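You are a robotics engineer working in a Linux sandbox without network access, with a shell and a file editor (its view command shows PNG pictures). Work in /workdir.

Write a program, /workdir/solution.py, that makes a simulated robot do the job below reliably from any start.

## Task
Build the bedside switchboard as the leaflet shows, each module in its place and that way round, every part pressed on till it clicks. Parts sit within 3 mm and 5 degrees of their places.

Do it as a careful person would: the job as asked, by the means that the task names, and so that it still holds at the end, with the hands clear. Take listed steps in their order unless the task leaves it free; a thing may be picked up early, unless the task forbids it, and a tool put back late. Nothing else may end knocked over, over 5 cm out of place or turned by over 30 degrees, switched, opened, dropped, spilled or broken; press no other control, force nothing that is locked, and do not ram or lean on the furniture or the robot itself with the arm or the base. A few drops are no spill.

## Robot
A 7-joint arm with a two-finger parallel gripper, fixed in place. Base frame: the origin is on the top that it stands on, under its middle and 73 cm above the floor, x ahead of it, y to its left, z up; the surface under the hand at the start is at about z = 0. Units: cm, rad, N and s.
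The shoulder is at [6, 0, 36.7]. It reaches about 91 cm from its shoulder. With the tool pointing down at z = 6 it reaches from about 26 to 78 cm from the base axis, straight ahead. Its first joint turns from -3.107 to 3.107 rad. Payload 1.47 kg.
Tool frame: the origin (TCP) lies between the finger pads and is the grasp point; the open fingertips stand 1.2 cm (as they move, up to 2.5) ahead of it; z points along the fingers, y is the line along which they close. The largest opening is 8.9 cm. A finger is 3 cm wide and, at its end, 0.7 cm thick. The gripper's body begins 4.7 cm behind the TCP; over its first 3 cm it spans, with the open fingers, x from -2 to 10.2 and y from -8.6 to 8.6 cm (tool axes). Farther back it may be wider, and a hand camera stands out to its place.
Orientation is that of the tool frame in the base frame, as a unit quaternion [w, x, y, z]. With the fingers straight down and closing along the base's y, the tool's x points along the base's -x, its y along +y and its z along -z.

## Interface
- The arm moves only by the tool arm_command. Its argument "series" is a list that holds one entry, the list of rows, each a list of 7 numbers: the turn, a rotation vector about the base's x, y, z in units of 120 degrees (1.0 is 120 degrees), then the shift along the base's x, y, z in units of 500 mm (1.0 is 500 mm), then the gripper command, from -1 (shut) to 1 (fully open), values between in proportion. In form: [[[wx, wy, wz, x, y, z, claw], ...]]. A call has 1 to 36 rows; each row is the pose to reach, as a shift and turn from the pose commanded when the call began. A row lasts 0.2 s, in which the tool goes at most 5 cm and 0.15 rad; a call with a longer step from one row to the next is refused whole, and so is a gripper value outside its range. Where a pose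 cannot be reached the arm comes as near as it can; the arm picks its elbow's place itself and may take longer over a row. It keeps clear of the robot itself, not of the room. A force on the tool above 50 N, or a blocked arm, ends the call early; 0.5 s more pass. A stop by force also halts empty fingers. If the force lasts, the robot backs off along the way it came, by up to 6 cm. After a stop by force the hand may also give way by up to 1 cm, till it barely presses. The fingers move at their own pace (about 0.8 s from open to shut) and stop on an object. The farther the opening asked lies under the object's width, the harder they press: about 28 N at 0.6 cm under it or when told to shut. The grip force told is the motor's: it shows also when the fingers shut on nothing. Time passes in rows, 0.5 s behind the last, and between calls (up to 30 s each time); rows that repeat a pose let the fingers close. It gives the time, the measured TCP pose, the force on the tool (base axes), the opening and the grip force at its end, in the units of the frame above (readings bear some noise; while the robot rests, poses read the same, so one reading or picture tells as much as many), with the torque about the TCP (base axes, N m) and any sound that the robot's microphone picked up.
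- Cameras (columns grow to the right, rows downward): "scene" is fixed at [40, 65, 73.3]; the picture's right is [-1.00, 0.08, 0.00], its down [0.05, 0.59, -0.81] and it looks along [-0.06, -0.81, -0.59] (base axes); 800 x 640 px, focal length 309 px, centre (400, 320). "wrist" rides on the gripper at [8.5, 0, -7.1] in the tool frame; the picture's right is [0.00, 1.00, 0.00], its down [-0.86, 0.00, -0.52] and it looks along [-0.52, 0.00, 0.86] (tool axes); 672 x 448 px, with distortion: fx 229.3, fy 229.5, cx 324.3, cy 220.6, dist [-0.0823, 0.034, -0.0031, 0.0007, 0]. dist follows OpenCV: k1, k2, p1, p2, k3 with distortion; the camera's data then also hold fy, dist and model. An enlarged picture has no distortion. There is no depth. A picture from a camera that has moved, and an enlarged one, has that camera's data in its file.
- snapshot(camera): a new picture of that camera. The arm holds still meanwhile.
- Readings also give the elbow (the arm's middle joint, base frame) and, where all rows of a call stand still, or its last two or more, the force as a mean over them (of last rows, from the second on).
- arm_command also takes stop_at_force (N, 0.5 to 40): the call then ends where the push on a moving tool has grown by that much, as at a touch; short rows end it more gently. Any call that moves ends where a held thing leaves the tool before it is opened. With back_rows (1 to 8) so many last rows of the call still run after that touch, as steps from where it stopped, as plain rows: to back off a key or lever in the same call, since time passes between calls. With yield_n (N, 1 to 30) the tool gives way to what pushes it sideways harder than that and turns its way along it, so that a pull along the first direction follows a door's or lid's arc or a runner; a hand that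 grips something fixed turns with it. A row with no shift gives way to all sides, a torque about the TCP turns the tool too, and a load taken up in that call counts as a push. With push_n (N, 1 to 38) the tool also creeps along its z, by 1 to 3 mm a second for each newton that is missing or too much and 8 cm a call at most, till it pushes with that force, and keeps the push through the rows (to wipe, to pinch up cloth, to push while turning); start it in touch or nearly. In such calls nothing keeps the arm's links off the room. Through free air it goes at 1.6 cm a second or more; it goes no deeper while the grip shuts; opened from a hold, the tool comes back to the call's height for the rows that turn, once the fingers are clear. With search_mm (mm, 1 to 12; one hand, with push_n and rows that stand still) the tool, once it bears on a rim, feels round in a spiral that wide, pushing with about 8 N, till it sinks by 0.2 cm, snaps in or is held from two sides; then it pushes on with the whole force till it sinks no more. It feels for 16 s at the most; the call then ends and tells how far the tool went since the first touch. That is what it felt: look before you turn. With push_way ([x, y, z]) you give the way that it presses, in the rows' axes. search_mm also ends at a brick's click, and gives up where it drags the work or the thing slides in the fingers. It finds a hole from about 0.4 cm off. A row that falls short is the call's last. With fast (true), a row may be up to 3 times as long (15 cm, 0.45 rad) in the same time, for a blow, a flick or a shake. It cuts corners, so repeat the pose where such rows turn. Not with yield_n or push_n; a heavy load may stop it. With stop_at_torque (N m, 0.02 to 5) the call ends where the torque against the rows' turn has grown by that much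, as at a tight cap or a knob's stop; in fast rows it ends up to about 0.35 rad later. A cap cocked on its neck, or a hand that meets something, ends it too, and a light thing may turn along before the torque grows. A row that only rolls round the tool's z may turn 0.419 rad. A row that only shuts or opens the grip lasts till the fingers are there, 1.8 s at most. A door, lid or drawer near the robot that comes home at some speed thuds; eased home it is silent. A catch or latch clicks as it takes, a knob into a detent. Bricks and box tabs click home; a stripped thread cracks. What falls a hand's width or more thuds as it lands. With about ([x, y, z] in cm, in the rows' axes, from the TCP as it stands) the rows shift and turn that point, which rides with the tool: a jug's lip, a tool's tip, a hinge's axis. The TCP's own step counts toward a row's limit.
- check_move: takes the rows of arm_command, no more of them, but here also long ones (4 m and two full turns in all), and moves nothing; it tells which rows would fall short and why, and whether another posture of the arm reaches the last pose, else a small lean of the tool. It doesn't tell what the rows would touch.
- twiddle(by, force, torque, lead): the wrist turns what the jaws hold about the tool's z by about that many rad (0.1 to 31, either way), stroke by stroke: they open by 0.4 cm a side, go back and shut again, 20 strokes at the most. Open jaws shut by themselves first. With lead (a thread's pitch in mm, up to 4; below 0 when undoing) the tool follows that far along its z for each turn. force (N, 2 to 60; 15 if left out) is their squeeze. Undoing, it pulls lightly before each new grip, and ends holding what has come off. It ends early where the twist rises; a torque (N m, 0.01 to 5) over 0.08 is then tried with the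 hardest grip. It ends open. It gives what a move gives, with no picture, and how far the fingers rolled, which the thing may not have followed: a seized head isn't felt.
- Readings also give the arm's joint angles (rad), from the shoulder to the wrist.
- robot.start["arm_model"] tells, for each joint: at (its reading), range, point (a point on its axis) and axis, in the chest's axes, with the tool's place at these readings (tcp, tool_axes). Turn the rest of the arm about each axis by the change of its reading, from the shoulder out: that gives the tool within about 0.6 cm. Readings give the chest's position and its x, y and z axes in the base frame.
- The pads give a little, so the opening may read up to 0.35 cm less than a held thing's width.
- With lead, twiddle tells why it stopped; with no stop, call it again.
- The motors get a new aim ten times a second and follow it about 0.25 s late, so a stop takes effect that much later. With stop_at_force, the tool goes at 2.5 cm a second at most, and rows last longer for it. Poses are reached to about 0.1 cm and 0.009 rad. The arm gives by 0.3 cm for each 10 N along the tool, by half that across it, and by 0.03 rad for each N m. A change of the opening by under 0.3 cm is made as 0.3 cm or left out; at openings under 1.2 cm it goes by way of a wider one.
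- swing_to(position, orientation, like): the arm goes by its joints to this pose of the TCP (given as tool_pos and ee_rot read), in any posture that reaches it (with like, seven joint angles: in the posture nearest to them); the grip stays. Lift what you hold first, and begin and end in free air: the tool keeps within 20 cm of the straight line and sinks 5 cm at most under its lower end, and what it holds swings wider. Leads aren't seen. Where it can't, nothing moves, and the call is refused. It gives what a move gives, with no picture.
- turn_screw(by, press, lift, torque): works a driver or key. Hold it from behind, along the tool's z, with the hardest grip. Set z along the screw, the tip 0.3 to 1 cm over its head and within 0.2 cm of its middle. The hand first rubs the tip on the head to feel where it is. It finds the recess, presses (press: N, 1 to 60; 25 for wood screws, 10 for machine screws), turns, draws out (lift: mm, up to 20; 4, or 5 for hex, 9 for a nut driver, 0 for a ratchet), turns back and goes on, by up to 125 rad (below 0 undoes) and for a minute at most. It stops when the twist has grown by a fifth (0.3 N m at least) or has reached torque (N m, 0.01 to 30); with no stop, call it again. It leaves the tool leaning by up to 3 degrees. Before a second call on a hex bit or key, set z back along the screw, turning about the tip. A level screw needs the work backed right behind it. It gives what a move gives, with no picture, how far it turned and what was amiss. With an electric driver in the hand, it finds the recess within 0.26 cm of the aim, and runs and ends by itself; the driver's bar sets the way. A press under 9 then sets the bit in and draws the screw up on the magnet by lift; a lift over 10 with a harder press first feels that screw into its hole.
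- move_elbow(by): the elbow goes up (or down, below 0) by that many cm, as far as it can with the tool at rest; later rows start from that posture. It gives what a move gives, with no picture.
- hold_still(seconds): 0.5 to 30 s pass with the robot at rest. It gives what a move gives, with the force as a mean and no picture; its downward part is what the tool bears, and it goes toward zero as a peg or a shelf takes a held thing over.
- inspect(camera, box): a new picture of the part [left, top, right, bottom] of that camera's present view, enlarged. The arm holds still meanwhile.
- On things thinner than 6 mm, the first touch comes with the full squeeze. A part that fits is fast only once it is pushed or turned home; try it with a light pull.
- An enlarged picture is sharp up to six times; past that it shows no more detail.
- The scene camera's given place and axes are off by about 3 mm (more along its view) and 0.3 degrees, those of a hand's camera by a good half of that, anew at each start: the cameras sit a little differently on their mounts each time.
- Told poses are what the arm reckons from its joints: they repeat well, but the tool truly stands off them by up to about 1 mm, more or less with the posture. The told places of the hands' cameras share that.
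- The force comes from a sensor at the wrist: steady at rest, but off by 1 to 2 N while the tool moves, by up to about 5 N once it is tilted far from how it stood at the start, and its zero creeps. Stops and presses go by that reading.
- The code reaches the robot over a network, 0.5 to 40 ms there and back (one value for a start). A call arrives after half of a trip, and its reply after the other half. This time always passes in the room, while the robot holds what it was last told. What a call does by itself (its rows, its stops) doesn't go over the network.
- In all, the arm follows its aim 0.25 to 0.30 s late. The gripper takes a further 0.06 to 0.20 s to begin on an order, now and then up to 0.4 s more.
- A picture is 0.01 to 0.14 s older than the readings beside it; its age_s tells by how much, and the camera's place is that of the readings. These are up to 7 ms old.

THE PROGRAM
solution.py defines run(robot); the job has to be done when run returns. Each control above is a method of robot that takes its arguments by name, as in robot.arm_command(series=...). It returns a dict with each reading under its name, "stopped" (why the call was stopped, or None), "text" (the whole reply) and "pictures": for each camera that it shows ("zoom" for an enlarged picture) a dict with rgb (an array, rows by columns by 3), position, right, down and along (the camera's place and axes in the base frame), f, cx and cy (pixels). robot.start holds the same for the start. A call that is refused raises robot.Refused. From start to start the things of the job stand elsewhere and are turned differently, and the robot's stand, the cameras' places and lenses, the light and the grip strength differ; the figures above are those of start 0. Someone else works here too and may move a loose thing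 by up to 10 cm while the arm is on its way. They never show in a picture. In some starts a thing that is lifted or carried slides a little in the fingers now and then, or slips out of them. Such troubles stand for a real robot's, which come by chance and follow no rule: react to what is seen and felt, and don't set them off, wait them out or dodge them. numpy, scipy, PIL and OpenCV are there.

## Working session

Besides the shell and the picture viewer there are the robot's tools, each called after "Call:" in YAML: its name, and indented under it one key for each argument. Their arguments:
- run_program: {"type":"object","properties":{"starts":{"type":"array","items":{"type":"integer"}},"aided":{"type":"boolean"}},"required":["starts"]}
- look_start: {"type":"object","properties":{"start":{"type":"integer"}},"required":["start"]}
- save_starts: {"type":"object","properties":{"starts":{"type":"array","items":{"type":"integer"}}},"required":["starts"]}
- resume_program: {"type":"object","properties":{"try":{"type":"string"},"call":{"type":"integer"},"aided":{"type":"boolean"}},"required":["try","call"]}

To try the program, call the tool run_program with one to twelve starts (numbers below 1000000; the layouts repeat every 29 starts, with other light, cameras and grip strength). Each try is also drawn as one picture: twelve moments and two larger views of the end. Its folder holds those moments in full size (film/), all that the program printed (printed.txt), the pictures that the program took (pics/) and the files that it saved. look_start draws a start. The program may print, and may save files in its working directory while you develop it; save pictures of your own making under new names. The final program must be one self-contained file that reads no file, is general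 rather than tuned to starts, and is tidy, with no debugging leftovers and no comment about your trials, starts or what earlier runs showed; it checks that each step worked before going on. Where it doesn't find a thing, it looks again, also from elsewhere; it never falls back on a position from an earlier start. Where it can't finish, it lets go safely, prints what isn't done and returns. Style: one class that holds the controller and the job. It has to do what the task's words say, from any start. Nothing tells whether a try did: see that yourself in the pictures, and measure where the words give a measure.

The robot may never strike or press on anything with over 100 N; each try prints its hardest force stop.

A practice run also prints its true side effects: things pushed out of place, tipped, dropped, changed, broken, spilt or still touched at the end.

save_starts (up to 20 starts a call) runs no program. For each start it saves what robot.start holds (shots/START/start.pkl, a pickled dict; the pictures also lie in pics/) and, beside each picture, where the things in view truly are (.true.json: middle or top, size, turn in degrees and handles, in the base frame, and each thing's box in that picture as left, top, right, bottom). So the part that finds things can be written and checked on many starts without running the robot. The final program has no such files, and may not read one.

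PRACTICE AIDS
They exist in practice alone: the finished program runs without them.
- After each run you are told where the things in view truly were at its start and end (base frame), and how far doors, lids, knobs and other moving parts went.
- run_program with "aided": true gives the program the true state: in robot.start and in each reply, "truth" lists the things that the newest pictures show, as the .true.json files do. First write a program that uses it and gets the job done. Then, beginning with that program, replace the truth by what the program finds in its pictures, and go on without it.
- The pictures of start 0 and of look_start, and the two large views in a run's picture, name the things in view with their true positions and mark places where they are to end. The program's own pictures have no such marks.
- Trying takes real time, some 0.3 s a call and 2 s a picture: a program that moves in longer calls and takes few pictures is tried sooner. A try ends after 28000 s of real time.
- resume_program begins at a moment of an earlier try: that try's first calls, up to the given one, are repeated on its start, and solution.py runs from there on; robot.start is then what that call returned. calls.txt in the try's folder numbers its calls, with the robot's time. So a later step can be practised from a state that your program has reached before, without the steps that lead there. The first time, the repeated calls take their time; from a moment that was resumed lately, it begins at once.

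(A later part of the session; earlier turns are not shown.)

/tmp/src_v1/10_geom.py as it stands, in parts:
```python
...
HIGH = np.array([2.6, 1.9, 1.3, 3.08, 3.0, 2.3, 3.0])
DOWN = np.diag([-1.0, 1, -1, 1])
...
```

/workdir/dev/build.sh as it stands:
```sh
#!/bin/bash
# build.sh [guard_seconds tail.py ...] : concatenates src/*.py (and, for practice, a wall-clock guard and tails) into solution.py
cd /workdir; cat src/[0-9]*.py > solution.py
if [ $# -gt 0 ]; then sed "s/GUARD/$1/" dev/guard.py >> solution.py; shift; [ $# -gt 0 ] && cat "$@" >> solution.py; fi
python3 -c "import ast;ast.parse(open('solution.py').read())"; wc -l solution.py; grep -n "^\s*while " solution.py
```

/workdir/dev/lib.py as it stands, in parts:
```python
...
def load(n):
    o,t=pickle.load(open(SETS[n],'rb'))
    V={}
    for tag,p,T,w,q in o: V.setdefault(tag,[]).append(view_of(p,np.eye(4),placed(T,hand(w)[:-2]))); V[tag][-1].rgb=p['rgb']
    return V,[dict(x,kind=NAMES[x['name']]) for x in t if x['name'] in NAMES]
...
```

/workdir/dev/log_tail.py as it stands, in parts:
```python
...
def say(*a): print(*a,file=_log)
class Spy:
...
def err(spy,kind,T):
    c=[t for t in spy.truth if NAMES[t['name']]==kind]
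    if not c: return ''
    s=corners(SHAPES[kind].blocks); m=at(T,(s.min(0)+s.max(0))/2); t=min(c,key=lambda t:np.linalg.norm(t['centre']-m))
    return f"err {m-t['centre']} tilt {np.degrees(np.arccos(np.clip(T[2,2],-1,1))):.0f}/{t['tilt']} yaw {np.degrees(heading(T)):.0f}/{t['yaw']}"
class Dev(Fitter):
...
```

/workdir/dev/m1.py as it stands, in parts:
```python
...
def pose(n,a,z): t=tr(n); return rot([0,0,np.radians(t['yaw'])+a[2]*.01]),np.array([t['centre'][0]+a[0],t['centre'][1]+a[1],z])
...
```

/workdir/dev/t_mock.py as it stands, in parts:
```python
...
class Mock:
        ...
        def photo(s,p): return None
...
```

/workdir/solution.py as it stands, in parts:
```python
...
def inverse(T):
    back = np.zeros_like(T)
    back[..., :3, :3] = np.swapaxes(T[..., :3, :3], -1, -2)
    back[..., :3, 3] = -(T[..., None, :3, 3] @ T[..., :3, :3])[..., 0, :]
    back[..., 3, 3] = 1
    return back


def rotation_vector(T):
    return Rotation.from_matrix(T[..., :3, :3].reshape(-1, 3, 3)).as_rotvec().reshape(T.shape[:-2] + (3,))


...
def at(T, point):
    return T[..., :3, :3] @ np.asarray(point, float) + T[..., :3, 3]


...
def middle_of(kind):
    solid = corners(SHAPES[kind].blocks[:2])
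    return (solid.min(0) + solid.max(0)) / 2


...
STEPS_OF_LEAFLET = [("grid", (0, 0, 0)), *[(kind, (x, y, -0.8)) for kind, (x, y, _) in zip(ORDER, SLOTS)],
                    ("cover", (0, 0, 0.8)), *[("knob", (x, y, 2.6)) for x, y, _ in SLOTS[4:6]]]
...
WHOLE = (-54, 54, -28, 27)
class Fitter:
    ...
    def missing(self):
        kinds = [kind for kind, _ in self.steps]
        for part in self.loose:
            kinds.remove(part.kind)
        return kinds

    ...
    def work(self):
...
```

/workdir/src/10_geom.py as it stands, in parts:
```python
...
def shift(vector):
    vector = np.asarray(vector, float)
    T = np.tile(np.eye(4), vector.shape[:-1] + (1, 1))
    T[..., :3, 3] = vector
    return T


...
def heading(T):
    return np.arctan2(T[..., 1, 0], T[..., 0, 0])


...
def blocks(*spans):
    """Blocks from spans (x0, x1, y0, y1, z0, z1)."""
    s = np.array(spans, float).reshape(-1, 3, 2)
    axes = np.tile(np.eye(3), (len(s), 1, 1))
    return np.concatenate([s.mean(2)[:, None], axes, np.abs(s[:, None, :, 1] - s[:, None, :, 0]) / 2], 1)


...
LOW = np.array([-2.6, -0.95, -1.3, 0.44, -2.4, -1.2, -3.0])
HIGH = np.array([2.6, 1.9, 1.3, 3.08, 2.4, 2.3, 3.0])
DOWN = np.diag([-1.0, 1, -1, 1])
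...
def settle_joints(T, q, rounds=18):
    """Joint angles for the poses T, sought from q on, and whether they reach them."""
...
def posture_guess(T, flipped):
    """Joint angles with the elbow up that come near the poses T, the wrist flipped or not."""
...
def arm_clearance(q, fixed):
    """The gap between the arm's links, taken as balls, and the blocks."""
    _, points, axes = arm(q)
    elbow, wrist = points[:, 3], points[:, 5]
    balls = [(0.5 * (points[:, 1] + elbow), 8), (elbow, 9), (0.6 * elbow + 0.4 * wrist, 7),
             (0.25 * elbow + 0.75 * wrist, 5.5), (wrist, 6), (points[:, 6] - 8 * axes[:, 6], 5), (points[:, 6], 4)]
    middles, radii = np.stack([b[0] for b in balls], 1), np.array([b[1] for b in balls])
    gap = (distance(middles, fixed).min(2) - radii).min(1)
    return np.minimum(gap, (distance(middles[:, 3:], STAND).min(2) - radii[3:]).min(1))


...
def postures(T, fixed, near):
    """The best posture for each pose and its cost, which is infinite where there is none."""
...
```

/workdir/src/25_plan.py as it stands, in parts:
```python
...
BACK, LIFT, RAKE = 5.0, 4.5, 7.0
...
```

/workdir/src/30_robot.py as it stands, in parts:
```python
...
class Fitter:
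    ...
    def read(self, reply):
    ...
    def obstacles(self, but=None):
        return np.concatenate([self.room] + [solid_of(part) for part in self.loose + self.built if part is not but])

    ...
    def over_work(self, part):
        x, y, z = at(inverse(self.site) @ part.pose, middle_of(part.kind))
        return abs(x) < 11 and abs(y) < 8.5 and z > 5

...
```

```bash
cd /workdir; cat src/25_plan.py; cat dev/t_mock.py dev/log_tail.py dev/lib.py dev/guard.py
```

```text
# ---------------------------------------------------------------------------------- planning

BACK, LIFT, RAKE = 5.0, 4.5, 7.0


def closing(axis):
    """The turn of a tool that points down a part's z, or along its x, and closes along the given axis of it."""
    return [DOWN @ spin(Z, np.pi / 2), DOWN, spin(X, np.pi / 2)][axis]


def likenesses(part):
    """The poses that a part can't be told from."""
    count = {"knob": 24, "socket": 1, "grid": 1}.get(part.kind, 2)
    return part.pose @ spin(Z, np.arange(count) * 2 * np.pi / count)


@cache
def loose_grips(kind):
    """Ways to hold a small part from any side: for each pair of faces the width, and tool poses and costs by direction."""
    solid = SHAPES[kind].blocks
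    if kind == "knob":
        slabs = [(1, blocks((-0.3, 0.3, -0.94, 0.94, 0, 1.5))[0], 0), (2, blocks((-0.6, 0.6, -0.6, 0.6, 0, 1.5))[0], 0.5)]
    else:
        top = 3.3 if kind in ("dimmer", "fan") else corners(solid)[:, 2].max()
        slabs = [(1, solid[1], 0), (1, solid[0], 0.6), (0, solid[1], 0.2), (2, blocks((-0.8, 0.8, -1.8, 1.8, 0, top))[0], 0.8)]
    across, depth = lattice(np.arange(-8, 9) * 0.25, np.arange(-5, 12) * 0.2).T
    grips = []
    for axis, slab, price in slabs:
        width = 2 * slab[4, axis]
        G = shift(slab[0]) @ closing(axis) @ spin(Y, np.arange(48) * np.pi / 24)[:, None] \
            @ shift(np.column_stack([across, 0 * depth, depth - lead(width)]))

        def covered(block, margin):
            spots = np.insert(lattice(*[np.linspace(-0.92, 0.92, 11)] * 2), axis, 0, 1) * block[4] + block[0]
            spots = carry(inverse(G).astype(np.float32), spots)
            return ((np.abs(spots[..., 0]) < 1.5 + margin) & (spots[..., 2] < lead(width) + margin)).mean(2)

        firm = covered(slab, -0.1) / min(0.85, 0.5 / np.delete(slab[4], axis).prod())
        cost = np.where(firm > 0.35, 3 * np.maximum(1 - firm, 0) ** 2 + 0.1 * np.abs(across) + 0.03 * depth + price, np.inf)
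        for block in solid[solid[:, 0, axis] + solid[:, 4, axis] > slab[0, axis] + slab[4, axis] + 0.05]:
            cost[covered(block, 0.25) > 0] = np.inf
        grips.append((width, np.concatenate([G, G @ spin(Z, np.pi)]), np.concatenate([cost, cost])))
    return grips


def setting_grips(kind):
    """The width held and the tool poses, in a part's frame, with which it is set in its place, and their costs."""
    if kind == "grid":
        width, tips = 4.84, [shift([0, y, 0.5]) @ closing(0) for y in (-3.2, 3.2)]
    elif kind == "cover":
        width, tips = 2.3, [shift([0, 0, 0.9]) @ closing(1)]
    elif kind == "knob":
        width, tips = 1.88, [shift([0, 0, 0.45]) @ closing(1)]
    else:
        width, tips = 4.5, [shift([0 if kind == "socket" else 0.55, 0, 2.5]) @ closing(1)]
    leans = np.array([0, -0.15, 0.15, -0.3, 0.3] if kind in PLATES else [0])
    G = (np.array(tips)[:, None] @ spin(Y, leans)).reshape(-1, 4, 4) @ shift(-lead(width) * Z)
    return width, np.concatenate([G, G @ spin(Z, np.pi)]), np.tile(8 * np.abs(leans), 2 * len(tips))


def access(T, width, play, fixed, near):
    """For tool poses at a part of this width: the postures a little way back along the fingers, and the costs.

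    The cost is infinite where the hand can't get there, or can't lift the part.
    """
    q, cost = np.zeros((len(T), 7)), np.where(T[:, 2, 2] < -0.3, 4 * np.maximum(T[:, 2, 2] + 0.6, 0), np.inf)
    for back, shut in ((0, width), (2, None), (BACK, None)):
        some = np.flatnonzero(np.isfinite(cost))
        moving = np.concatenate([fingers(width + play, shut), grown(HAND, 0.3 * (play > 1))])
        for batch in np.array_split(some, len(some) // 1000 + 1):
            gap = hand_clearance(T[batch] @ shift(-back * Z), moving, fixed, 1.2)
            cost[batch] += np.where(gap > 0.1, 0.4 * (1.2 - gap) ** 2, np.inf)
    some = np.flatnonzero(np.isfinite(cost))
    there, price = postures(T[some], fixed, near)
    cost[some] += price
    some, there = some[np.isfinite(price)], there[np.isfinite(price)]
    if len(some):
        for away in (shift(0.5 * LIFT * Z) @ T[some], T[some] @ shift(-BACK * Z)):
            q[some], reached = settle_joints(away, there, 8)
            cost[some[~reached | (np.abs(q[some] - there).max(1) > 0.7) | (arm_clearance(q[some], fixed) < 1.0)]] = np.inf
    return q, cost


def plan_setting(part, place, fixed, near):
    """How to take a part as it stands and set it in its place, or None."""
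    if part.pose[2, 2] < (0.7 if part.kind in PLATES else 0.99):
        return None
    width, G, price = setting_grips(part.kind)
    there, far_cost = postures(place @ G, fixed, near)
    poses = likenesses(part)
    for play in (1.4, 0.8):
        q, cost = access((poses[:, None] @ G).reshape(-1, 4, 4), width, play, fixed, near)
        cost += np.tile(price + far_cost, len(poses)) + 0.2 * np.abs(q - np.tile(there, (len(poses), 1))).max(1)
        if np.isfinite(cost.min()):
            i, j = divmod(cost.argmin(), len(G))
            return SimpleNamespace(pose=poses[i], grip=G[j], width=width, play=play, start=q[cost.argmin()], end=there[j])
    return None


def free_spots(site, fixed, origin, count=7):
    """Places with room round them and in easy reach, at which to put a part down, and their costs."""
    cells = lattice(np.arange(-50, 51, 2), np.arange(-30, 15, 2), [0])
    around = ground(cells[:, None] + lattice([-4, 4], [-4, 4], [0]))
    cells[:, 2] = around.max(1)
    points = carry(site, cells)
    things = np.concatenate([STAND, fixed[fixed[:, 4, 0] < 40], placed(site, ROOM[2:])])
    room = distance(points + 1.5 * Z, things).min(1)
    cost = 0.25 * np.maximum(11 - room, 0) + 0.08 * np.maximum(np.abs(np.linalg.norm(points, axis=1) - 47) - 6, 0) \
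        + 0.006 * np.linalg.norm(points - origin, axis=1) + 0.3 * (cells[:, 2] == 0) + 0.06 * np.maximum(cells[:, 0] - 33, 0)
    cost[(around.min(1) < around.max(1)) | (room < 4.5)] = np.inf
    spots, costs = [], []
    for _ in range(count):
        best = cost.argmin()
        spots.append(points[best])
        costs.append(cost[best])
        cost[np.linalg.norm(points - points[best], axis=1) < 5] = np.inf
    return np.array(spots), np.array(costs)


def rests(kind):
    """The turns about its y in which a small part may be let go, with their costs: upright is best, upside down worst."""
    turns = [(0, 0), (np.pi / 2, 4), (-np.pi / 2, 4), (np.pi, 8)]
    if kind == "knob":
        turns += [(s * lean, 3 * lean) for s in (-1, 1) for lean in (0.2, 0.4, 0.6)]
        turns += [(s * (np.pi / 2 + lean), 4 + 3 * lean) for s in (-1, 1) for lean in (0.2, 0.4)]
    return [(shift(-corners(placed(spin(Y, angle), SHAPES[kind].blocks))[:, 2].min() * Z) @ spin(Y, angle), cost)
            for angle, cost in turns]


def headroom(T, width):
    """The height of the hand's lowest corner at the poses T."""
    points = corners(np.concatenate([fingers(width + 1.4, width), grown(HAND, 0.3)])).astype(np.float32)
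    return (T[..., 2, :3].astype(np.float32) @ points.T).min(-1) + T[..., 2, 3]


def ways_to_take(part, play, tries, fixed, near):
    """Grips in which the hand can take a small part, each with a turn in which it can put it down, the best first."""
    poses, ways = likenesses(part)[:12 if part.kind == "knob" else 1], []
    floor = corners(solid_of(part))[:, 2].min()
    for width, G, price in loose_grips(part.kind):
        high = np.array([headroom(pose @ G, width) - floor for pose in poses])
        costs, chosen = [], np.zeros(high.shape, bool)
        for rest, rest_price in rests(part.kind):
            low = np.minimum(high, headroom(rest @ G, width))
            costs.append(np.where(low > 0.16, rest_price * (1 + part.moves) + price + 2 * np.maximum(0.35 - low, 0), np.inf))
            np.put_along_axis(chosen, np.argsort(costs[-1], 2)[..., :4 * tries:4], True, 2)
        i, j, k = np.nonzero(chosen & np.isfinite(costs).any(0))
        q, effort = access(poses[i] @ G[j, k], width, play, fixed, near)
        for (rest, _), cost in zip(rests(part.kind), costs):
            cost = cost[i, j, k] + effort + 1.4 - play
            order = np.argsort(cost)
            for n in order[np.sort(np.unique(j[order], return_index=True)[1])[:4]]:
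                if np.isfinite(cost[n]):
                    ways.append(SimpleNamespace(cost=cost[n], pose=poses[i[n]], grip=G[j[n], k[n]], width=width, play=play,
                                                start=q[n], rest=rest))
    return sorted(ways, key=lambda way: way.cost)


def plan_putting(ways, site, fixed, origin, near):
    """The best of the ways, with a place to put the part from which it can be taken again, or None."""
    points, prices = free_spots(site, fixed, origin)
    stands = (shift(points)[:, None] @ spin(Z, np.arange(12) * np.pi / 6)).reshape(-1, 4, 4)
    again = {lean: np.min([access(stands @ shift(3.2 * Z) @ spin(Y, 0.7 * lean) @ DOWN @ spin(Z, flip), 4.5, 1.4, fixed, near)[1]
                           for flip in (0, np.pi)], 0) for lean in (-1, 0, 1)}
    best = np.inf, None
    for way in ways[:40]:
        if way.cost + prices.min() + 1.5 < best[0]:
            q, cost = access(stands @ way.rest @ way.grip, way.width, 1.4, fixed, way.start)
            lean = 0 if way.rest[2, 2] > 0.7 else np.sign(way.rest[0, 2])
            cost += way.cost + np.repeat(prices, 12) + 0.6 * again[lean]
            if cost.min() < best[0]:
                best, way.goal, way.end = (cost.min(), way), stands[cost.argmin()] @ way.rest, q[cost.argmin()]
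    return best[1]


def plan_turning(part, site, fixed, near):
    """How to take a small part and put it down upright, or else nearer to that, or None."""
    for play, tries in ((1.4, 2), (0.8, 5), (0.8, 30)):
        plan = plan_putting(ways_to_take(part, play, tries, fixed, near), site, fixed, part.pose[:3, 3], near)
        if plan:
            return plan
    return None


def plan_raking(part, site, fixed, near):
    """How to draw a part that can't be gripped into the open with the shut fingers, or None."""
    solid, middle = solid_of(part), at(part.pose, middle_of(part.kind))
    tall = np.concatenate([STAND, fixed[fixed[:, 0, 2] + fixed[:, 4, 2] > 2]])
    about, lean, roll, height = lattice(np.arange(16) * np.pi / 8, [0, 0.3, 0.6, 0.8, 1.0], np.arange(12) * np.pi / 6, [0.3, 0.8]).T
    facing = spin(Z, about) @ spin(Y, lean) @ DOWN @ spin(Z, roll - about)
    rise = corners(solid)[:, 2].min() + height - headroom(facing, 0)
    best = 0, None
    for angle in heading(site) + np.arange(16) * np.pi / 8:
        way = spin(Z, angle)[:3, 0]
        path = shift(np.linspace(0.5, 1, 3)[:, None] * RAKE * way + 0.4 * Z)
        gain = min(distance(middle + RAKE * way, tall).min(), 12) - distance(middle, tall).min() + 1 \
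            + 0.3 * (abs(np.linalg.norm(middle) - 47) - abs(np.linalg.norm(middle + RAKE * way) - 47))
        if gain > best[0] and hand_clearance(path, solid, fixed).min() > 0:
            T = shift(middle * [1, 1, 0] + rise[:, None] * Z - lead(0) * facing[:, :3, 2] * [1, 1, 0]) @ facing
            behind = np.arange(1.5, 6, 0.25)[:, None] * way
            clear = [clearance(shift(-step) @ T, fingers(0)[[0, 1, 5, 6]], solid, 1) > 0.3 for step in behind]
            T = shift(-behind[np.argmax(clear, 0)]) @ T
            q, cost = access(T, 0, 0, np.concatenate([fixed, solid]), near)
            for share in (0.5, 1):
                some = np.isfinite(cost)
                cost[some] += access(shift(share * RAKE * way) @ T[some], 0, 0, fixed, near)[1]
            if np.isfinite(cost.min()):
                best = gain, SimpleNamespace(begin=T[cost.argmin()], start=q[cost.argmin()], way=RAKE * way)
    return best[1]
from lib import *
import lib
R=pickle.load(open('world.pkl','rb'))
class Mock:
    class Refused(Exception): pass
    def __init__(s,n):
        s.start=pickle.load(open(f'/workdir/shots/{n}/start.pkl','rb')); s.q=np.array([0,-.5,0,2.6,0,1,0.]); s.t=0; s.n=0; s.w=8.88; s.worst=9
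        s.start.update(s.rep())
    def rep(s,**k):
        T=arm(s.q[None])[0][0]; x,y,z,w=Rotation.from_matrix(T[:3,:3]).as_quat(); s.n+=1
        return {**dict(tool_pos=T[:3,3],ee_rot=[w,x,y,z],gripper_width=s.w,gripper_force=20,stopped=None,time=s.t,text='',ft_force=[0,0,0]),'joint angles':s.q,**k}
    def swing_to(s,position,orientation,like):
        s.t+=1+np.abs(s.q-like).max(); s.q=np.array(like); return s.rep()
    def arm_command(s,series,**k):
        rows=np.array(series[0]); assert 1<=len(rows)<=36,len(rows)
        r=rows[-1]; T=arm(s.q[None])[0][0]; N=turn(r[:3]*np.radians(120))@T; N[:3,3]=T[:3,3]+r[3:6]*50; q,ok=settle_joints(N[None],s.q[None]); s.q=q[0]
        if not ok[0]: print('   unreachable glide',sys._getframe(2).f_code.co_name,N[:3,3],s.q)
        o=(r[6]+1)*4.44; s.t+=.5+max(.2*len(rows),np.linalg.norm(r[3:6])*20*('stop_at_force' in k))
        s.w=o+.8 if sys._getframe(2).f_code.co_name=='pick' and 'stop_at_force' not in k or s.f.held else o
        return s.rep(text='heard: snap' if 'push_n' in k else '')
lib.study=lambda *a:None
for n in [int(a) for a in sys.argv[1:]] or sorted(R):
    site,parts,F=R[n]; m=Mock(n); t0=time.time()
    class D(Fitter):
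        def find_site(s): s.built=[parts[0]]; s.lay_out(parts[0].pose)
        def survey(s):
            s.surveys+=1
            if s.white is None:
                s.white=np.zeros(3); s.loose=parts[1:]+F; s.all=list(s.loose)
                for f in s.loose: f.pose=rested(f.kind,f.pose,site); f.moves=f.tries=0
        def search(s,p,r): s.views_of(at(inverse(site),p)[:2],[],28)
        def search_work(s): pass
        def lose(s,p): s.lost_at=p.pose[:3,3]
        def rake(s,p,plan): super().rake(p,plan); print('  raked')
        def travel(s,g):
            try: super().travel(g)
            except RuntimeError:
                e=np.array([s.joints,g]); T=arm(e)[0]; print('NOWAY',sys._getframe(1).f_code.co_name,s.steps[0][0],e,T[:,:3,3],T[:,:3,2],hand_clearance(T,s.carried(),s.obstacles()),arm_clearance(e,s.obstacles())); pickle.dump((e,s.carried(),s.obstacles()),open(f'/tmp/nw{n}.pkl','wb')); raise
        def put(s,g,e):
            if len(sys.argv)==2: print('   put',s.held.kind,at(inverse(site),g[:3,3]),g[2,2].round(2),np.linalg.norm(g[:2,3]).round())
            super().put(g,e)
        def photo(s,p): return None
        def confirm(s,p,v): return True
        def name_modules(s): pass
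        def check_hold(s): pass
        def check_work(s):
            q,c=postures(s.site@shift(21*Z)@DOWN@spin(Z,np.array([0,np.pi])),s.obstacles(),s.joints); s.view_from_above(q[c.argmin()])
            if np.isfinite(c).sum()<2: print('   one view only')
    m.f=f=D(m); f.work(); print(n,'calls',m.n,'sim',round(m.t),'cpu',round(time.time()-t0))


import pickle, time, traceback
NAMES={'surface case':'case','grid frame':'grid','cover plate':'cover','indicator module':'indicator','white switch module':'switch','dimmer module':'dimmer','fan regulator module':'fan','three-pin module':'socket','red switch module':'red','charger module':'charger','blank module':'blank','small knob':'knob'}
np.set_printoptions(suppress=True, precision=2, linewidth=200)
_log=open('log.txt','w',buffering=1)
def say(*a): print(*a,file=_log)
class Spy:
    def __init__(s,robot): s.r=robot; s.n=0; s.start=robot.start; s.Refused=robot.Refused; s.truth=[]; s.f=None; s.states={}
    def __getattr__(s,name):
        def call(**k):
            s.n+=1
            fr=sys._getframe(1); who=[]
            for _ in range(12):
                if fr is None or fr.f_code.co_name in('work','run'): break
                if fr.f_code.co_name not in who+['glide','swing','<listcomp>','inner']: who.append(fr.f_code.co_name)
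                fr=fr.f_back
            try: r=getattr(s.r,name)(**k)
            except s.Refused as e: s.n-=1; say('  ',name,'<'.join(who[:3]),'REFUSED',str(e)[:200]); raise
            if r.get('truth'): s.truth=[t for t in r['truth'] if t['name'] in NAMES and 'size' in t]
            if name=='inspect': say(s.n,'photo','<'.join(who[1:3]),k['box']); return r
            f=s.f; p=np.array(r['tool_pos'])
            if f is not None and f.site is not None: p=at(inverse(f.site),p)
            o={a:b for a,b in k.items() if a not in('series','position','orientation','like','push_way')}
            dq=''
            if name=='swing_to': d=np.abs(np.array(r['joint angles'])-k['like']).max(); dq=f'dq {d:.2f}' if d>.1 else ''
            heard=r['text'].partition('heard:')[2].split('\n')[0]
            say(s.n,f"{r['time']:.1f}",'<'.join(who[:3]),o or '',p,'w',r['gripper_width'],'F',np.array(r['ft_force']),dq,'HEARD'+heard if heard else '',('STOP '+r['stopped'][:110]) if r['stopped'] else '')
            return r
        return call
def err(spy,kind,T):
    c=[t for t in spy.truth if NAMES[t['name']]==kind]
    if not c: return ''
    s=corners(SHAPES[kind].blocks); m=at(T,(s.min(0)+s.max(0))/2); t=min(c,key=lambda t:np.linalg.norm(t['centre']-m))
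    return f"err {m-t['centre']} tilt {np.degrees(np.arccos(np.clip(T[2,2],-1,1))):.0f}/{t['tilt']} yaw {np.degrees(heading(T)):.0f}/{t['yaw']}"
class Dev(Fitter):
    def where(s,p): return f"{p.kind} {at(inverse(s.site),at(p.pose,middle_of(p.kind)))} up {p.pose[2,2]:.2f} m {getattr(p,'match',0):.2f}"
    def take_stock(s,views,span):
        super().take_stock(views,span)
        for p in s.loose: say('   stock',s.where(p))
        say('   missing',s.missing())
    def confirm(s,p,v):
        b=p.pose; r=super().confirm(p,v); say('   confirm',s.where(p),'moved',(p.pose-b)[:3,3],r,err(s.robot,p.kind,p.pose)); return r
    def check_hold(s):
        r=super().check_hold(); T,a,b=s.holds; G=inverse(s.pose)
        say('   hold',s.held.kind,f'still {a[1]:.2f}',(G@a[0]-G@T)[:3,3],f'slid {b[1]:.2f}',(G@b[0]-G@T)[:3,3],rotation_vector(G@b[0]@inverse(G@T)),err(s.robot,s.held.kind,s.pose@s.hold)); return r
    def measure_seat(s):
        b=s.seat; super().measure_seat(); say('   seat',(s.seat-b)[:3,3],round(heading(s.seat)-heading(b),4),[round(getattr(p,'match',0),2) for p in s.built[:2]],err(s.robot,'case',s.built[0].pose))
    def do_step(s):
        say('== step',len(STEPS_OF_LEAFLET)-len(s.steps),s.steps[0][0],'call',s.robot.n,'cpu',round(time.process_time()))
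        pickle.dump({k:v for k,v in s.__dict__.items() if k not in('robot','reply')},open(f'state{s.robot.n}.pkl','wb'))
        try: super().do_step()
        except RuntimeError as e: say('!! ',e); raise
def run(robot):
    spy=Spy(robot); f=spy.f=Dev(spy)
    try: f.work()
    except Exception: say(traceback.format_exc()); print(traceback.format_exc()[-600:])
import glob,pickle,time,sys
for _f in sorted(glob.glob('/workdir/src/[0-9]*.py')): exec(compile(open(_f).read(),_f,'exec'))
np.set_printoptions(suppress=True,precision=2,linewidth=200)
NAMES={'surface case':'case','grid frame':'grid','cover plate':'cover','indicator module':'indicator','white switch module':'switch','dimmer module':'dimmer','fan regulator module':'fan','three-pin module':'socket','red switch module':'red','charger module':'charger','blank module':'blank','small knob':'knob'}
SETS={int(f.split('start')[1].split('/')[0]):f for f in glob.glob('/workdir/runs/01[24]*/survey.pkl')}
def load(n):
    o,t=pickle.load(open(SETS[n],'rb'))
    V={}
    for tag,p,T,w,q in o: V.setdefault(tag,[]).append(view_of(p,np.eye(4),placed(T,hand(w)[:-2]))); V[tag][-1].rgb=p['rgb']
    return V,[dict(x,kind=NAMES[x['name']]) for x in t if x['name'] in NAMES]
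def mont(ims,c,w,name):
    ims=[cv2.resize(i,(w,w*i.shape[0]//i.shape[1]),interpolation=cv2.INTER_AREA) for i in ims]
    for k in range(-len(ims)%c): ims.append(ims[0]*0)
    cv2.imwrite(name,np.vstack([np.hstack(ims[i:i+c]) for i in range(0,len(ims),c)]))
def draw(view,things,im=None):
    im=(255*(view.rgb[:,:,::-1]/255)**.7).astype(np.uint8).copy() if im is None else im
    for kind,T in things:
        p=edges_in_view(SHAPES[kind],T,view,blocks())[0]
        for u in project(view,p)[0]: cv2.circle(im,(int(u[0]*8),int(u[1]*8)),9,(0,255,0),-1,16,3)
    return im

def setup(n):
    V,truth=load(n); M,parts=pickle.load(open('/workdir/dev/big.pkl','rb'))[n]; C=parts[0].pose; site=shift([*C[:2,3],0])@spin(Z,heading(C))
    for vs in V.values():
        for v in vs: v.pose=v.told@M
    white=usual(tones_at(carry(site,lattice([-6,-3,0,3,6],[-3,0,3],[2])),V['survey'],blocks()))
    known=np.concatenate([STAND,placed(site,np.concatenate([ROOM[-1:],blocks((-10,10,-7.5,7.5,1.7,6.5),(-53,-33,21,36,0,3))]))]+[solid_of(p) for p in parts[1:]])
    return V,truth,site,white,known

import json,os
def pics_of(run):
    calls=[int(l.split()[0]) for l in open(f'/workdir/runs/{run}/log.txt') if l.split()[1:2]==['photo']]
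    return dict(zip(calls,sorted(glob.glob(f'/workdir/runs/{run}/pics/*_zoom.png'))))
def pic(run,call):
    f=pics_of(run)[call]; p=json.load(open(f[:-3]+'json')); p['rgb']=cv2.imread(f)[:,:,::-1].copy(); return p
def state(run,call):
    n=max(k for k in [int(f.split('state')[-1][:-4]) for f in glob.glob(f'/workdir/runs/{run}/state*.pkl')] if k<=call)
    return SimpleNamespace(**pickle.load(open(f'/workdir/runs/{run}/state{n}.pkl','rb')))

import faulthandler,sys
faulthandler.dump_traceback_later(GUARD, exit=True, file=sys.__stderr__)
```

```bash
cd /workdir/dev; cat > /tmp/dbg3.py <<'EOF'
import sys
sys.argv=['x','3']
src=open('/workdir/dev/t_mock.py').read().replace("        def photo(s,p): return None","""        def photo(s,p): return None
        def hover(s,T,near):
            q,ok=settle_joints(T[None],near[None])
            if not ok[0]: print('HOVER',T[:3,3],T[:3,0],near,q[0],postures(T[None],s.obstacles(),near))
            super().hover(T,near)""")
exec(src)
EOF
timeout 500 python3 -c "import sys; sys.path.insert(0,'.'); exec(open('/tmp/dbg3.py').read())" | tail -20
```

```text
HOVER [29.55  3.84 15.47] [ 0. -1.  0.] [ 0.95  0.35 -1.    2.62 -2.4  -0.44 -2.29] [ 1.2   0.41 -1.3   2.55 -2.4  -0.65 -2.29] (array([[ 0.16, -0.46, -0.  ,  3.05, -0.  ,  0.55,  1.73]]), array([inf]))
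the work is out of reach
   put switch [-36.   -4.    1.7] 1.0 51.0
HOVER [29.55  3.84 15.47] [ 0. -1.  0.] [ 0.95  0.35 -1.    2.62 -2.4  -0.44 -2.29] [ 1.2   0.41 -1.3   2.55 -2.4  -0.65 -2.29] (array([[ 0.16, -0.46, -0.  ,  3.05, -0.  ,  0.55,  1.73]]), array([inf]))
the work is out of reach
   put switch [-36.   -4.    1.7] 1.0 51.0
HOVER [29.55  3.84 15.47] [ 0. -1.  0.] [ 0.95  0.35 -1.    2.62 -2.4  -0.44 -2.29] [ 1.2   0.41 -1.3   2.55 -2.4  -0.65 -2.29] (array([[ 0.16, -0.46, -0.  ,  3.05, -0.  ,  0.55,  1.73]]), array([inf]))
the work is out of reach
   put switch [-36.   -4.    1.7] 1.0 51.0
HOVER [29.55  3.84 15.47] [ 0. -1.  0.] [ 0.95  0.35 -1.    2.62 -2.4  -0.44 -2.29] [ 1.2   0.41 -1.3   2.55 -2.4  -0.65 -2.29] (array([[ 0.16, -0.46, -0.  ,  3.05, -0.  ,  0.55,  1.73]]), array([inf]))
the work is out of reach
   put switch [-36.   -4.    1.7] 1.0 51.0
HOVER [29.55  3.84 15.47] [ 0. -1.  0.] [ 0.95  0.35 -1.    2.62 -2.4  -0.44 -2.29] [ 1.2   0.41 -1.3   2.55 -2.4  -0.65 -2.29] (array([[ 0.16, -0.46, -0.  ,  3.05, -0.  ,  0.55,  1.73]]), array([inf]))
the work is out of reach
   put switch [-36.   -4.    1.7] 1.0 51.0
HOVER [29.55  3.84 15.47] [ 0. -1.  0.] [ 0.95  0.35 -1.    2.62 -2.4  -0.44 -2.29] [ 1.2   0.41 -1.3   2.55 -2.4  -0.65 -2.29] (array([[ 0.16, -0.46, -0.  ,  3.05, -0.  ,  0.55,  1.73]]), array([inf]))
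the work is out of reach
   put switch [-36.   -4.    1.7] 1.0 51.0
not done: switch, charger, blank, cover, knob, knob
3 calls 334 sim 479 cpu 13
```

```bash
cd /workdir/dev; python3 - <<'EOF'
from lib import *
s=pickle.load(open('/workdir/shots/3/start.pkl','rb'))
m=s['arm_model']
for j in m['joints'] if isinstance(m,dict) and 'joints' in m else m: print(j)
for r,z in((26,6),(28,10),(29.8,15.5),(29.8,10),(30,21),(33,21)):
    T=(shift([r,0,z])@DOWN)[None]
    H=HIGH.copy(); HIGH[3]=3.9
    q,ok=settle_joints(T,posture_guess(T,False)); print(r,z,q,ok,arm_clearance(q,blocks((100,101,0,1,0,1))))
    HIGH[:]=H
R=pickle.load(open('world.pkl','rb'))
for n in sorted(R): print(n,R[n][0][:2,3],round(heading(R[n][0]),2),np.linalg.norm(R[n][0][:2,3]).round(1))
EOF
cd ..; python3 - <<'EOF'
import json,glob
for n in range(20):
    t=json.load(open(glob.glob(f'/workdir/shots/{n}/pics/*scene.true.json')[0]))
    t=t['things'] if isinstance(t,dict) and 'things' in t else t
    c=[x for x in t if x['name']=='surface case']
    print(n,c[0]['centre'] if c else None,c[0]['yaw'] if c else None,end=' | ')
EOF
```

```text
at
range
point
axis
slides
tcp
tool_axes
26 6 [[-0.2   0.3   0.44  2.74  2.39 -0.18  0.96]] [ True] [9.]
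28 10 [[-0.17 -0.2   0.26  3.12  0.23  0.22  3.  ]] [ True] [-0.79]
29.8 15.5 [[-0.19 -0.47  0.25  3.05  0.22  0.56  3.  ]] [ True] [-0.15]
29.8 10 [[-0.27 -0.14  0.35  3.06  0.22  0.22  3.  ]] [ True] [1.]
30 21 [[-0.19 -0.69  0.23  2.98  0.19  0.85  3.  ]] [ True] [1.97]
33 21 [[-0.23 -0.54  0.26  2.89  0.19  0.79  3.  ]] [ True] [4.07]
0 [44.89 -1.76] -2.36 44.9
3 [33.05  5.54] -1.57 33.5
4 [37.85 -1.75] -2.36 37.9
5 [ 35.58 -32.9 ] -3.14 48.5
7 [ 32.97 -14.51] -1.57 36.0
8 [40.77  6.  ] -0.79 41.2
9 [40.61  5.95] -0.79 41.0
10 [48.49  1.8 ] -2.36 48.5
12 [44.82 -1.74] -2.36 44.9
13 [ 32.95 -14.5 ] -1.57 36.0
16 [ 30.5  -33.06] -3.14 45.0
19 [32.97 15.47] -1.57 36.4
0 [44.9, -1.8, 4.5] -135.0 | 1 [48.4, 1.8, 4.5] -135.0 | 2 [33.0, 15.5, 4.5] -90.0 | 3 None None | 4 None None | 5 [35.5, -33.0, 4.5] 180.0 | 6 [44.9, -1.8, 4.5] -135.0 | 7 [33.0, -14.5, 4.5] -90.0 | 8 [40.7, 6.0, 4.5] -45.0 | 9 [40.7, 6.0, 4.5] -45.0 | 10 [48.4, 1.8, 4.5] -135.0 | 11 None None | 12 [44.9, -1.8, 4.5] -135.0 | 13 [33.0, -14.5, 4.5] -90.0 | 14 None None | 15 [44.9, 5.3, 4.5] -135.0 | 16 [30.5, -33.0, 4.5] 180.0 | 17 None None | 18 [41.4, -5.3, 4.5] -135.0 | 19 None None | 
```

```bash
cd /workdir/dev; python3 - <<'EOF'
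from lib import *
s=pickle.load(open('/workdir/shots/3/start.pkl','rb'))
print(s['arm_model']['range'])
EOF
cat x_swing.py | head -30; ls ../runs; grep -h "joint angles" -r ../runs/*/calls.txt | head -3; head -5 ../runs/015_start8/calls.txt | cut -c1-250
```

```text
[[-3.05433, 3.05433], [-2.02458, 2.05949], [-3.05433, 3.05433], [-0.05236, 3.15905], [-3.05433, 3.05433], [-1.65806, 3.10669], [-3.05433, 3.05433]]

import pickle
def run(robot):
    np.set_printoptions(suppress=True,precision=2,linewidth=200)
    f=Fitter(robot); log=[]
    S=shift([48.4,1.8,0])@spin(Z,np.radians(-135)); room=np.concatenate([placed(S,ROOM),placed(S,blocks((-55,55,-30,30,0,8)))])
    def sw(q):
        q=np.array(q,float); T=arm(q[None])[0][0]; x,y,z,w=Rotation.from_matrix(T[:3,:3]).as_quat().tolist(); a=f.joints
        t=f.reply['time']
        try: f.read(robot.swing_to(position=T[:3,3].tolist(),orientation=[w,x,y,z],like=q.tolist())); log.append((a,q,f.joints,f.reply['time']-t,f.reply['stopped'])); return True
        except robot.Refused as e: log.append((a,q,None,0,str(e))); return False
    A=np.array([0.5,-0.45,-0.03,2.04,-1.01,0.38,-0.12]); B=np.array([0.7,-0.85,0,2.57,-2.13,-0.69,-0.36])
    sw([0.3,-0.2,0,2.0,0,1,2]); sw([0.4,-0.3,0,2.0,-.5,.7,1])
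    for s in np.linspace(0,1,9): sw(A+s*(B-A))
    rng=np.random.default_rng(0)
    for k in range(110):
        while True:
            q=np.clip(f.joints+rng.normal(0,[.2,.25,0,.3,.8,.6,.8]),LOW,HIGH); q[2]=0
            w=sweep(f.joints,q); T=arm(w)[0]; p=T[:,:3,3]
            if np.linalg.norm(p-np.linspace(p[0],p[-1],len(p)),axis=1).max()>14 or p[:,2].min()<p[[0,-1],2].min()-3 or T[-1,2,2]>0.2 or abs(q[0]-.4)>.9: continue
            if hand_clearance(T,hand(8.9),room,6).min()>4 and arm_clearance(w,room).min()>4: break
        sw(q)
    pickle.dump(log,open('log.pkl','wb'))
    print(sum(l[2] is None for l in log),len(log))
002_start1
003_start1
004_start1
005_start1
006_start2
007_start2
008_start2
009_start2
010_start2
011_start10
011_start3
011_start4
011_start5
011_start6
011_start7
012_start10
012_start16
012_start3
012_start7
013_start1
014_start0
014_start12
014_start13
014_start19
014_start4
014_start5
014_start8
014_start9
015_start0
015_start10
015_start4
015_start8
016_start8
1 0.8 s arm_command
2 3.3 s swing_to
3 3.3 s inspect
4 5.9 s swing_to
5 6.0 s inspect
```

```bash
cd /workdir; python3 - <<'EOF'
import re
def sub(f,a,b):
    s=open(f).read(); assert s.count(a)==1,(f,a,s.count(a)); open(f,'w').write(s.replace(a,b))
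sub('src/10_geom.py','HIGH = np.array([2.6, 1.9, 1.3, 3.08,','HIGH = np.array([2.6, 1.9, 1.3, 3.13,')
sub('src/10_geom.py','''    balls = [(0.5 * (points[:, 1] + elbow), 8), (elbow, 9), (0.6 * elbow + 0.4 * wrist, 7),
             (0.25 * elbow + 0.75 * wrist, 5.5), (wrist, 6), (points[:, 6] - 8 * axes[:, 6], 5), (points[:, 6], 4)]''',
'''    balls = [(0.5 * (points[:, 1] + elbow), 8), (elbow, 9), (wrist - 28 * axes[:, 4], 6), (wrist - 19 * axes[:, 4], 5.5),
             (wrist - 9 * axes[:, 4], 5.5), (wrist, 6), (points[:, 6] - 8 * axes[:, 6], 5), (points[:, 6], 4)]''')
sub('src/25_plan.py','''    there, far_cost = postures(place @ G, fixed, near)
''','''    there, far_cost = postures(shift(RISE * Z) @ place @ G, fixed, near)
    far_cost[~settle_joints(place @ G, there)[1]] = np.inf
''')
sub('src/25_plan.py','BACK, LIFT, RAKE = 5.0, 4.5, 7.0','BACK, LIFT, RISE, RAKE = 5.0, 4.5, 5.5, 7.0')
EOF
cd dev; (timeout 560 python3 t_mock.py 3 7 19 0 4 5 > /tmp/m1.txt &  timeout 560 python3 t_mock.py 8 9 10 12 13 16 > /tmp/m2.txt; wait); cat /tmp/m1.txt /tmp/m2.txt | cut -c1-200
```

```text
the switchboard is built
3 calls 373 sim 544 cpu 18
the switchboard is built
7 calls 394 sim 581 cpu 18
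the switchboard is built
19 calls 403 sim 588 cpu 19
the switchboard is built
0 calls 389 sim 576 cpu 17
the switchboard is built
4 calls 365 sim 541 cpu 15
the switchboard is built
5 calls 377 sim 544 cpu 16
the switchboard is built
8 calls 354 sim 514 cpu 16
  raked
the switchboard is built
9 calls 367 sim 532 cpu 18
the switchboard is built
10 calls 406 sim 594 cpu 18
the switchboard is built
12 calls 416 sim 601 cpu 20
the switchboard is built
13 calls 387 sim 571 cpu 19
the switchboard is built
16 calls 405 sim 585 cpu 18
```

```bash
cd /workdir; python3 - <<'EOF'
s=open('dev/log_tail.py').read()
i=s.index('class Dev(Fitter):')
s=s[:i]+'''class Dev(Fitter):
    def where(s,p): return f"{p.kind} {at(inverse(s.site),at(p.pose,middle_of(p.kind)))} up {p.pose[2,2]:.2f} m {p.match:.2f}"
    def take_stock(s,views,span,least):
        old=list(s.loose); super().take_stock(views,span,least)
        for p in s.loose:
            if not any(p is o for o in old) or span is WHOLE: say('   stock',s.where(p))
        say('   missing',s.missing())
    def search_work(s):
        super().search_work(); say('   on work',[s.where(p) for p in s.loose if s.over_work(p)])
    def confirm(s,p,v):
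        b=p.pose; r=super().confirm(p,v); say('   confirm',s.where(p),'moved',(p.pose-b)[:3,3],r,err(s.robot,p.kind,p.pose)); return r
    def check_hold(s):
        h=s.hold; super().check_hold()
        say('   hold',s.held.kind,(s.hold-h)[:3,3],rotation_vector(s.hold@inverse(h)),err(s.robot,s.held.kind,s.pose@s.hold))
    def check_work(s):
        b=s.seat; super().check_work(); say('   seat',(s.seat-b)[:3,3],round(heading(s.seat)-heading(b),4),err(s.robot,'case',s.built[0].pose))
    def do_step(s):
        say('== step',len(STEPS_OF_LEAFLET)-len(s.steps),s.steps[0][0],'call',s.robot.n,'cpu',round(time.process_time()))
        pickle.dump({k:v for k,v in s.__dict__.items() if k not in('robot','reply')},open(f'state{s.robot.n}.pkl','wb'))
        try: super().do_step()
        except RuntimeError as e: say('!! ',e); raise
def run(robot):
    spy=Spy(robot); f=spy.f=Dev(spy)
    try: f.work()
    except Exception: say(traceback.format_exc()); print(traceback.format_exc()[-600:])
    print('sim',round(f.reply['time']),'calls',spy.n)
'''
open('dev/log_tail.py','w').write(s)
EOF
dev/build.sh 3300 dev/log_tail.py; python3 -m pyflakes solution.py 2>/dev/null | head
```

```text
1806 solution.py
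```

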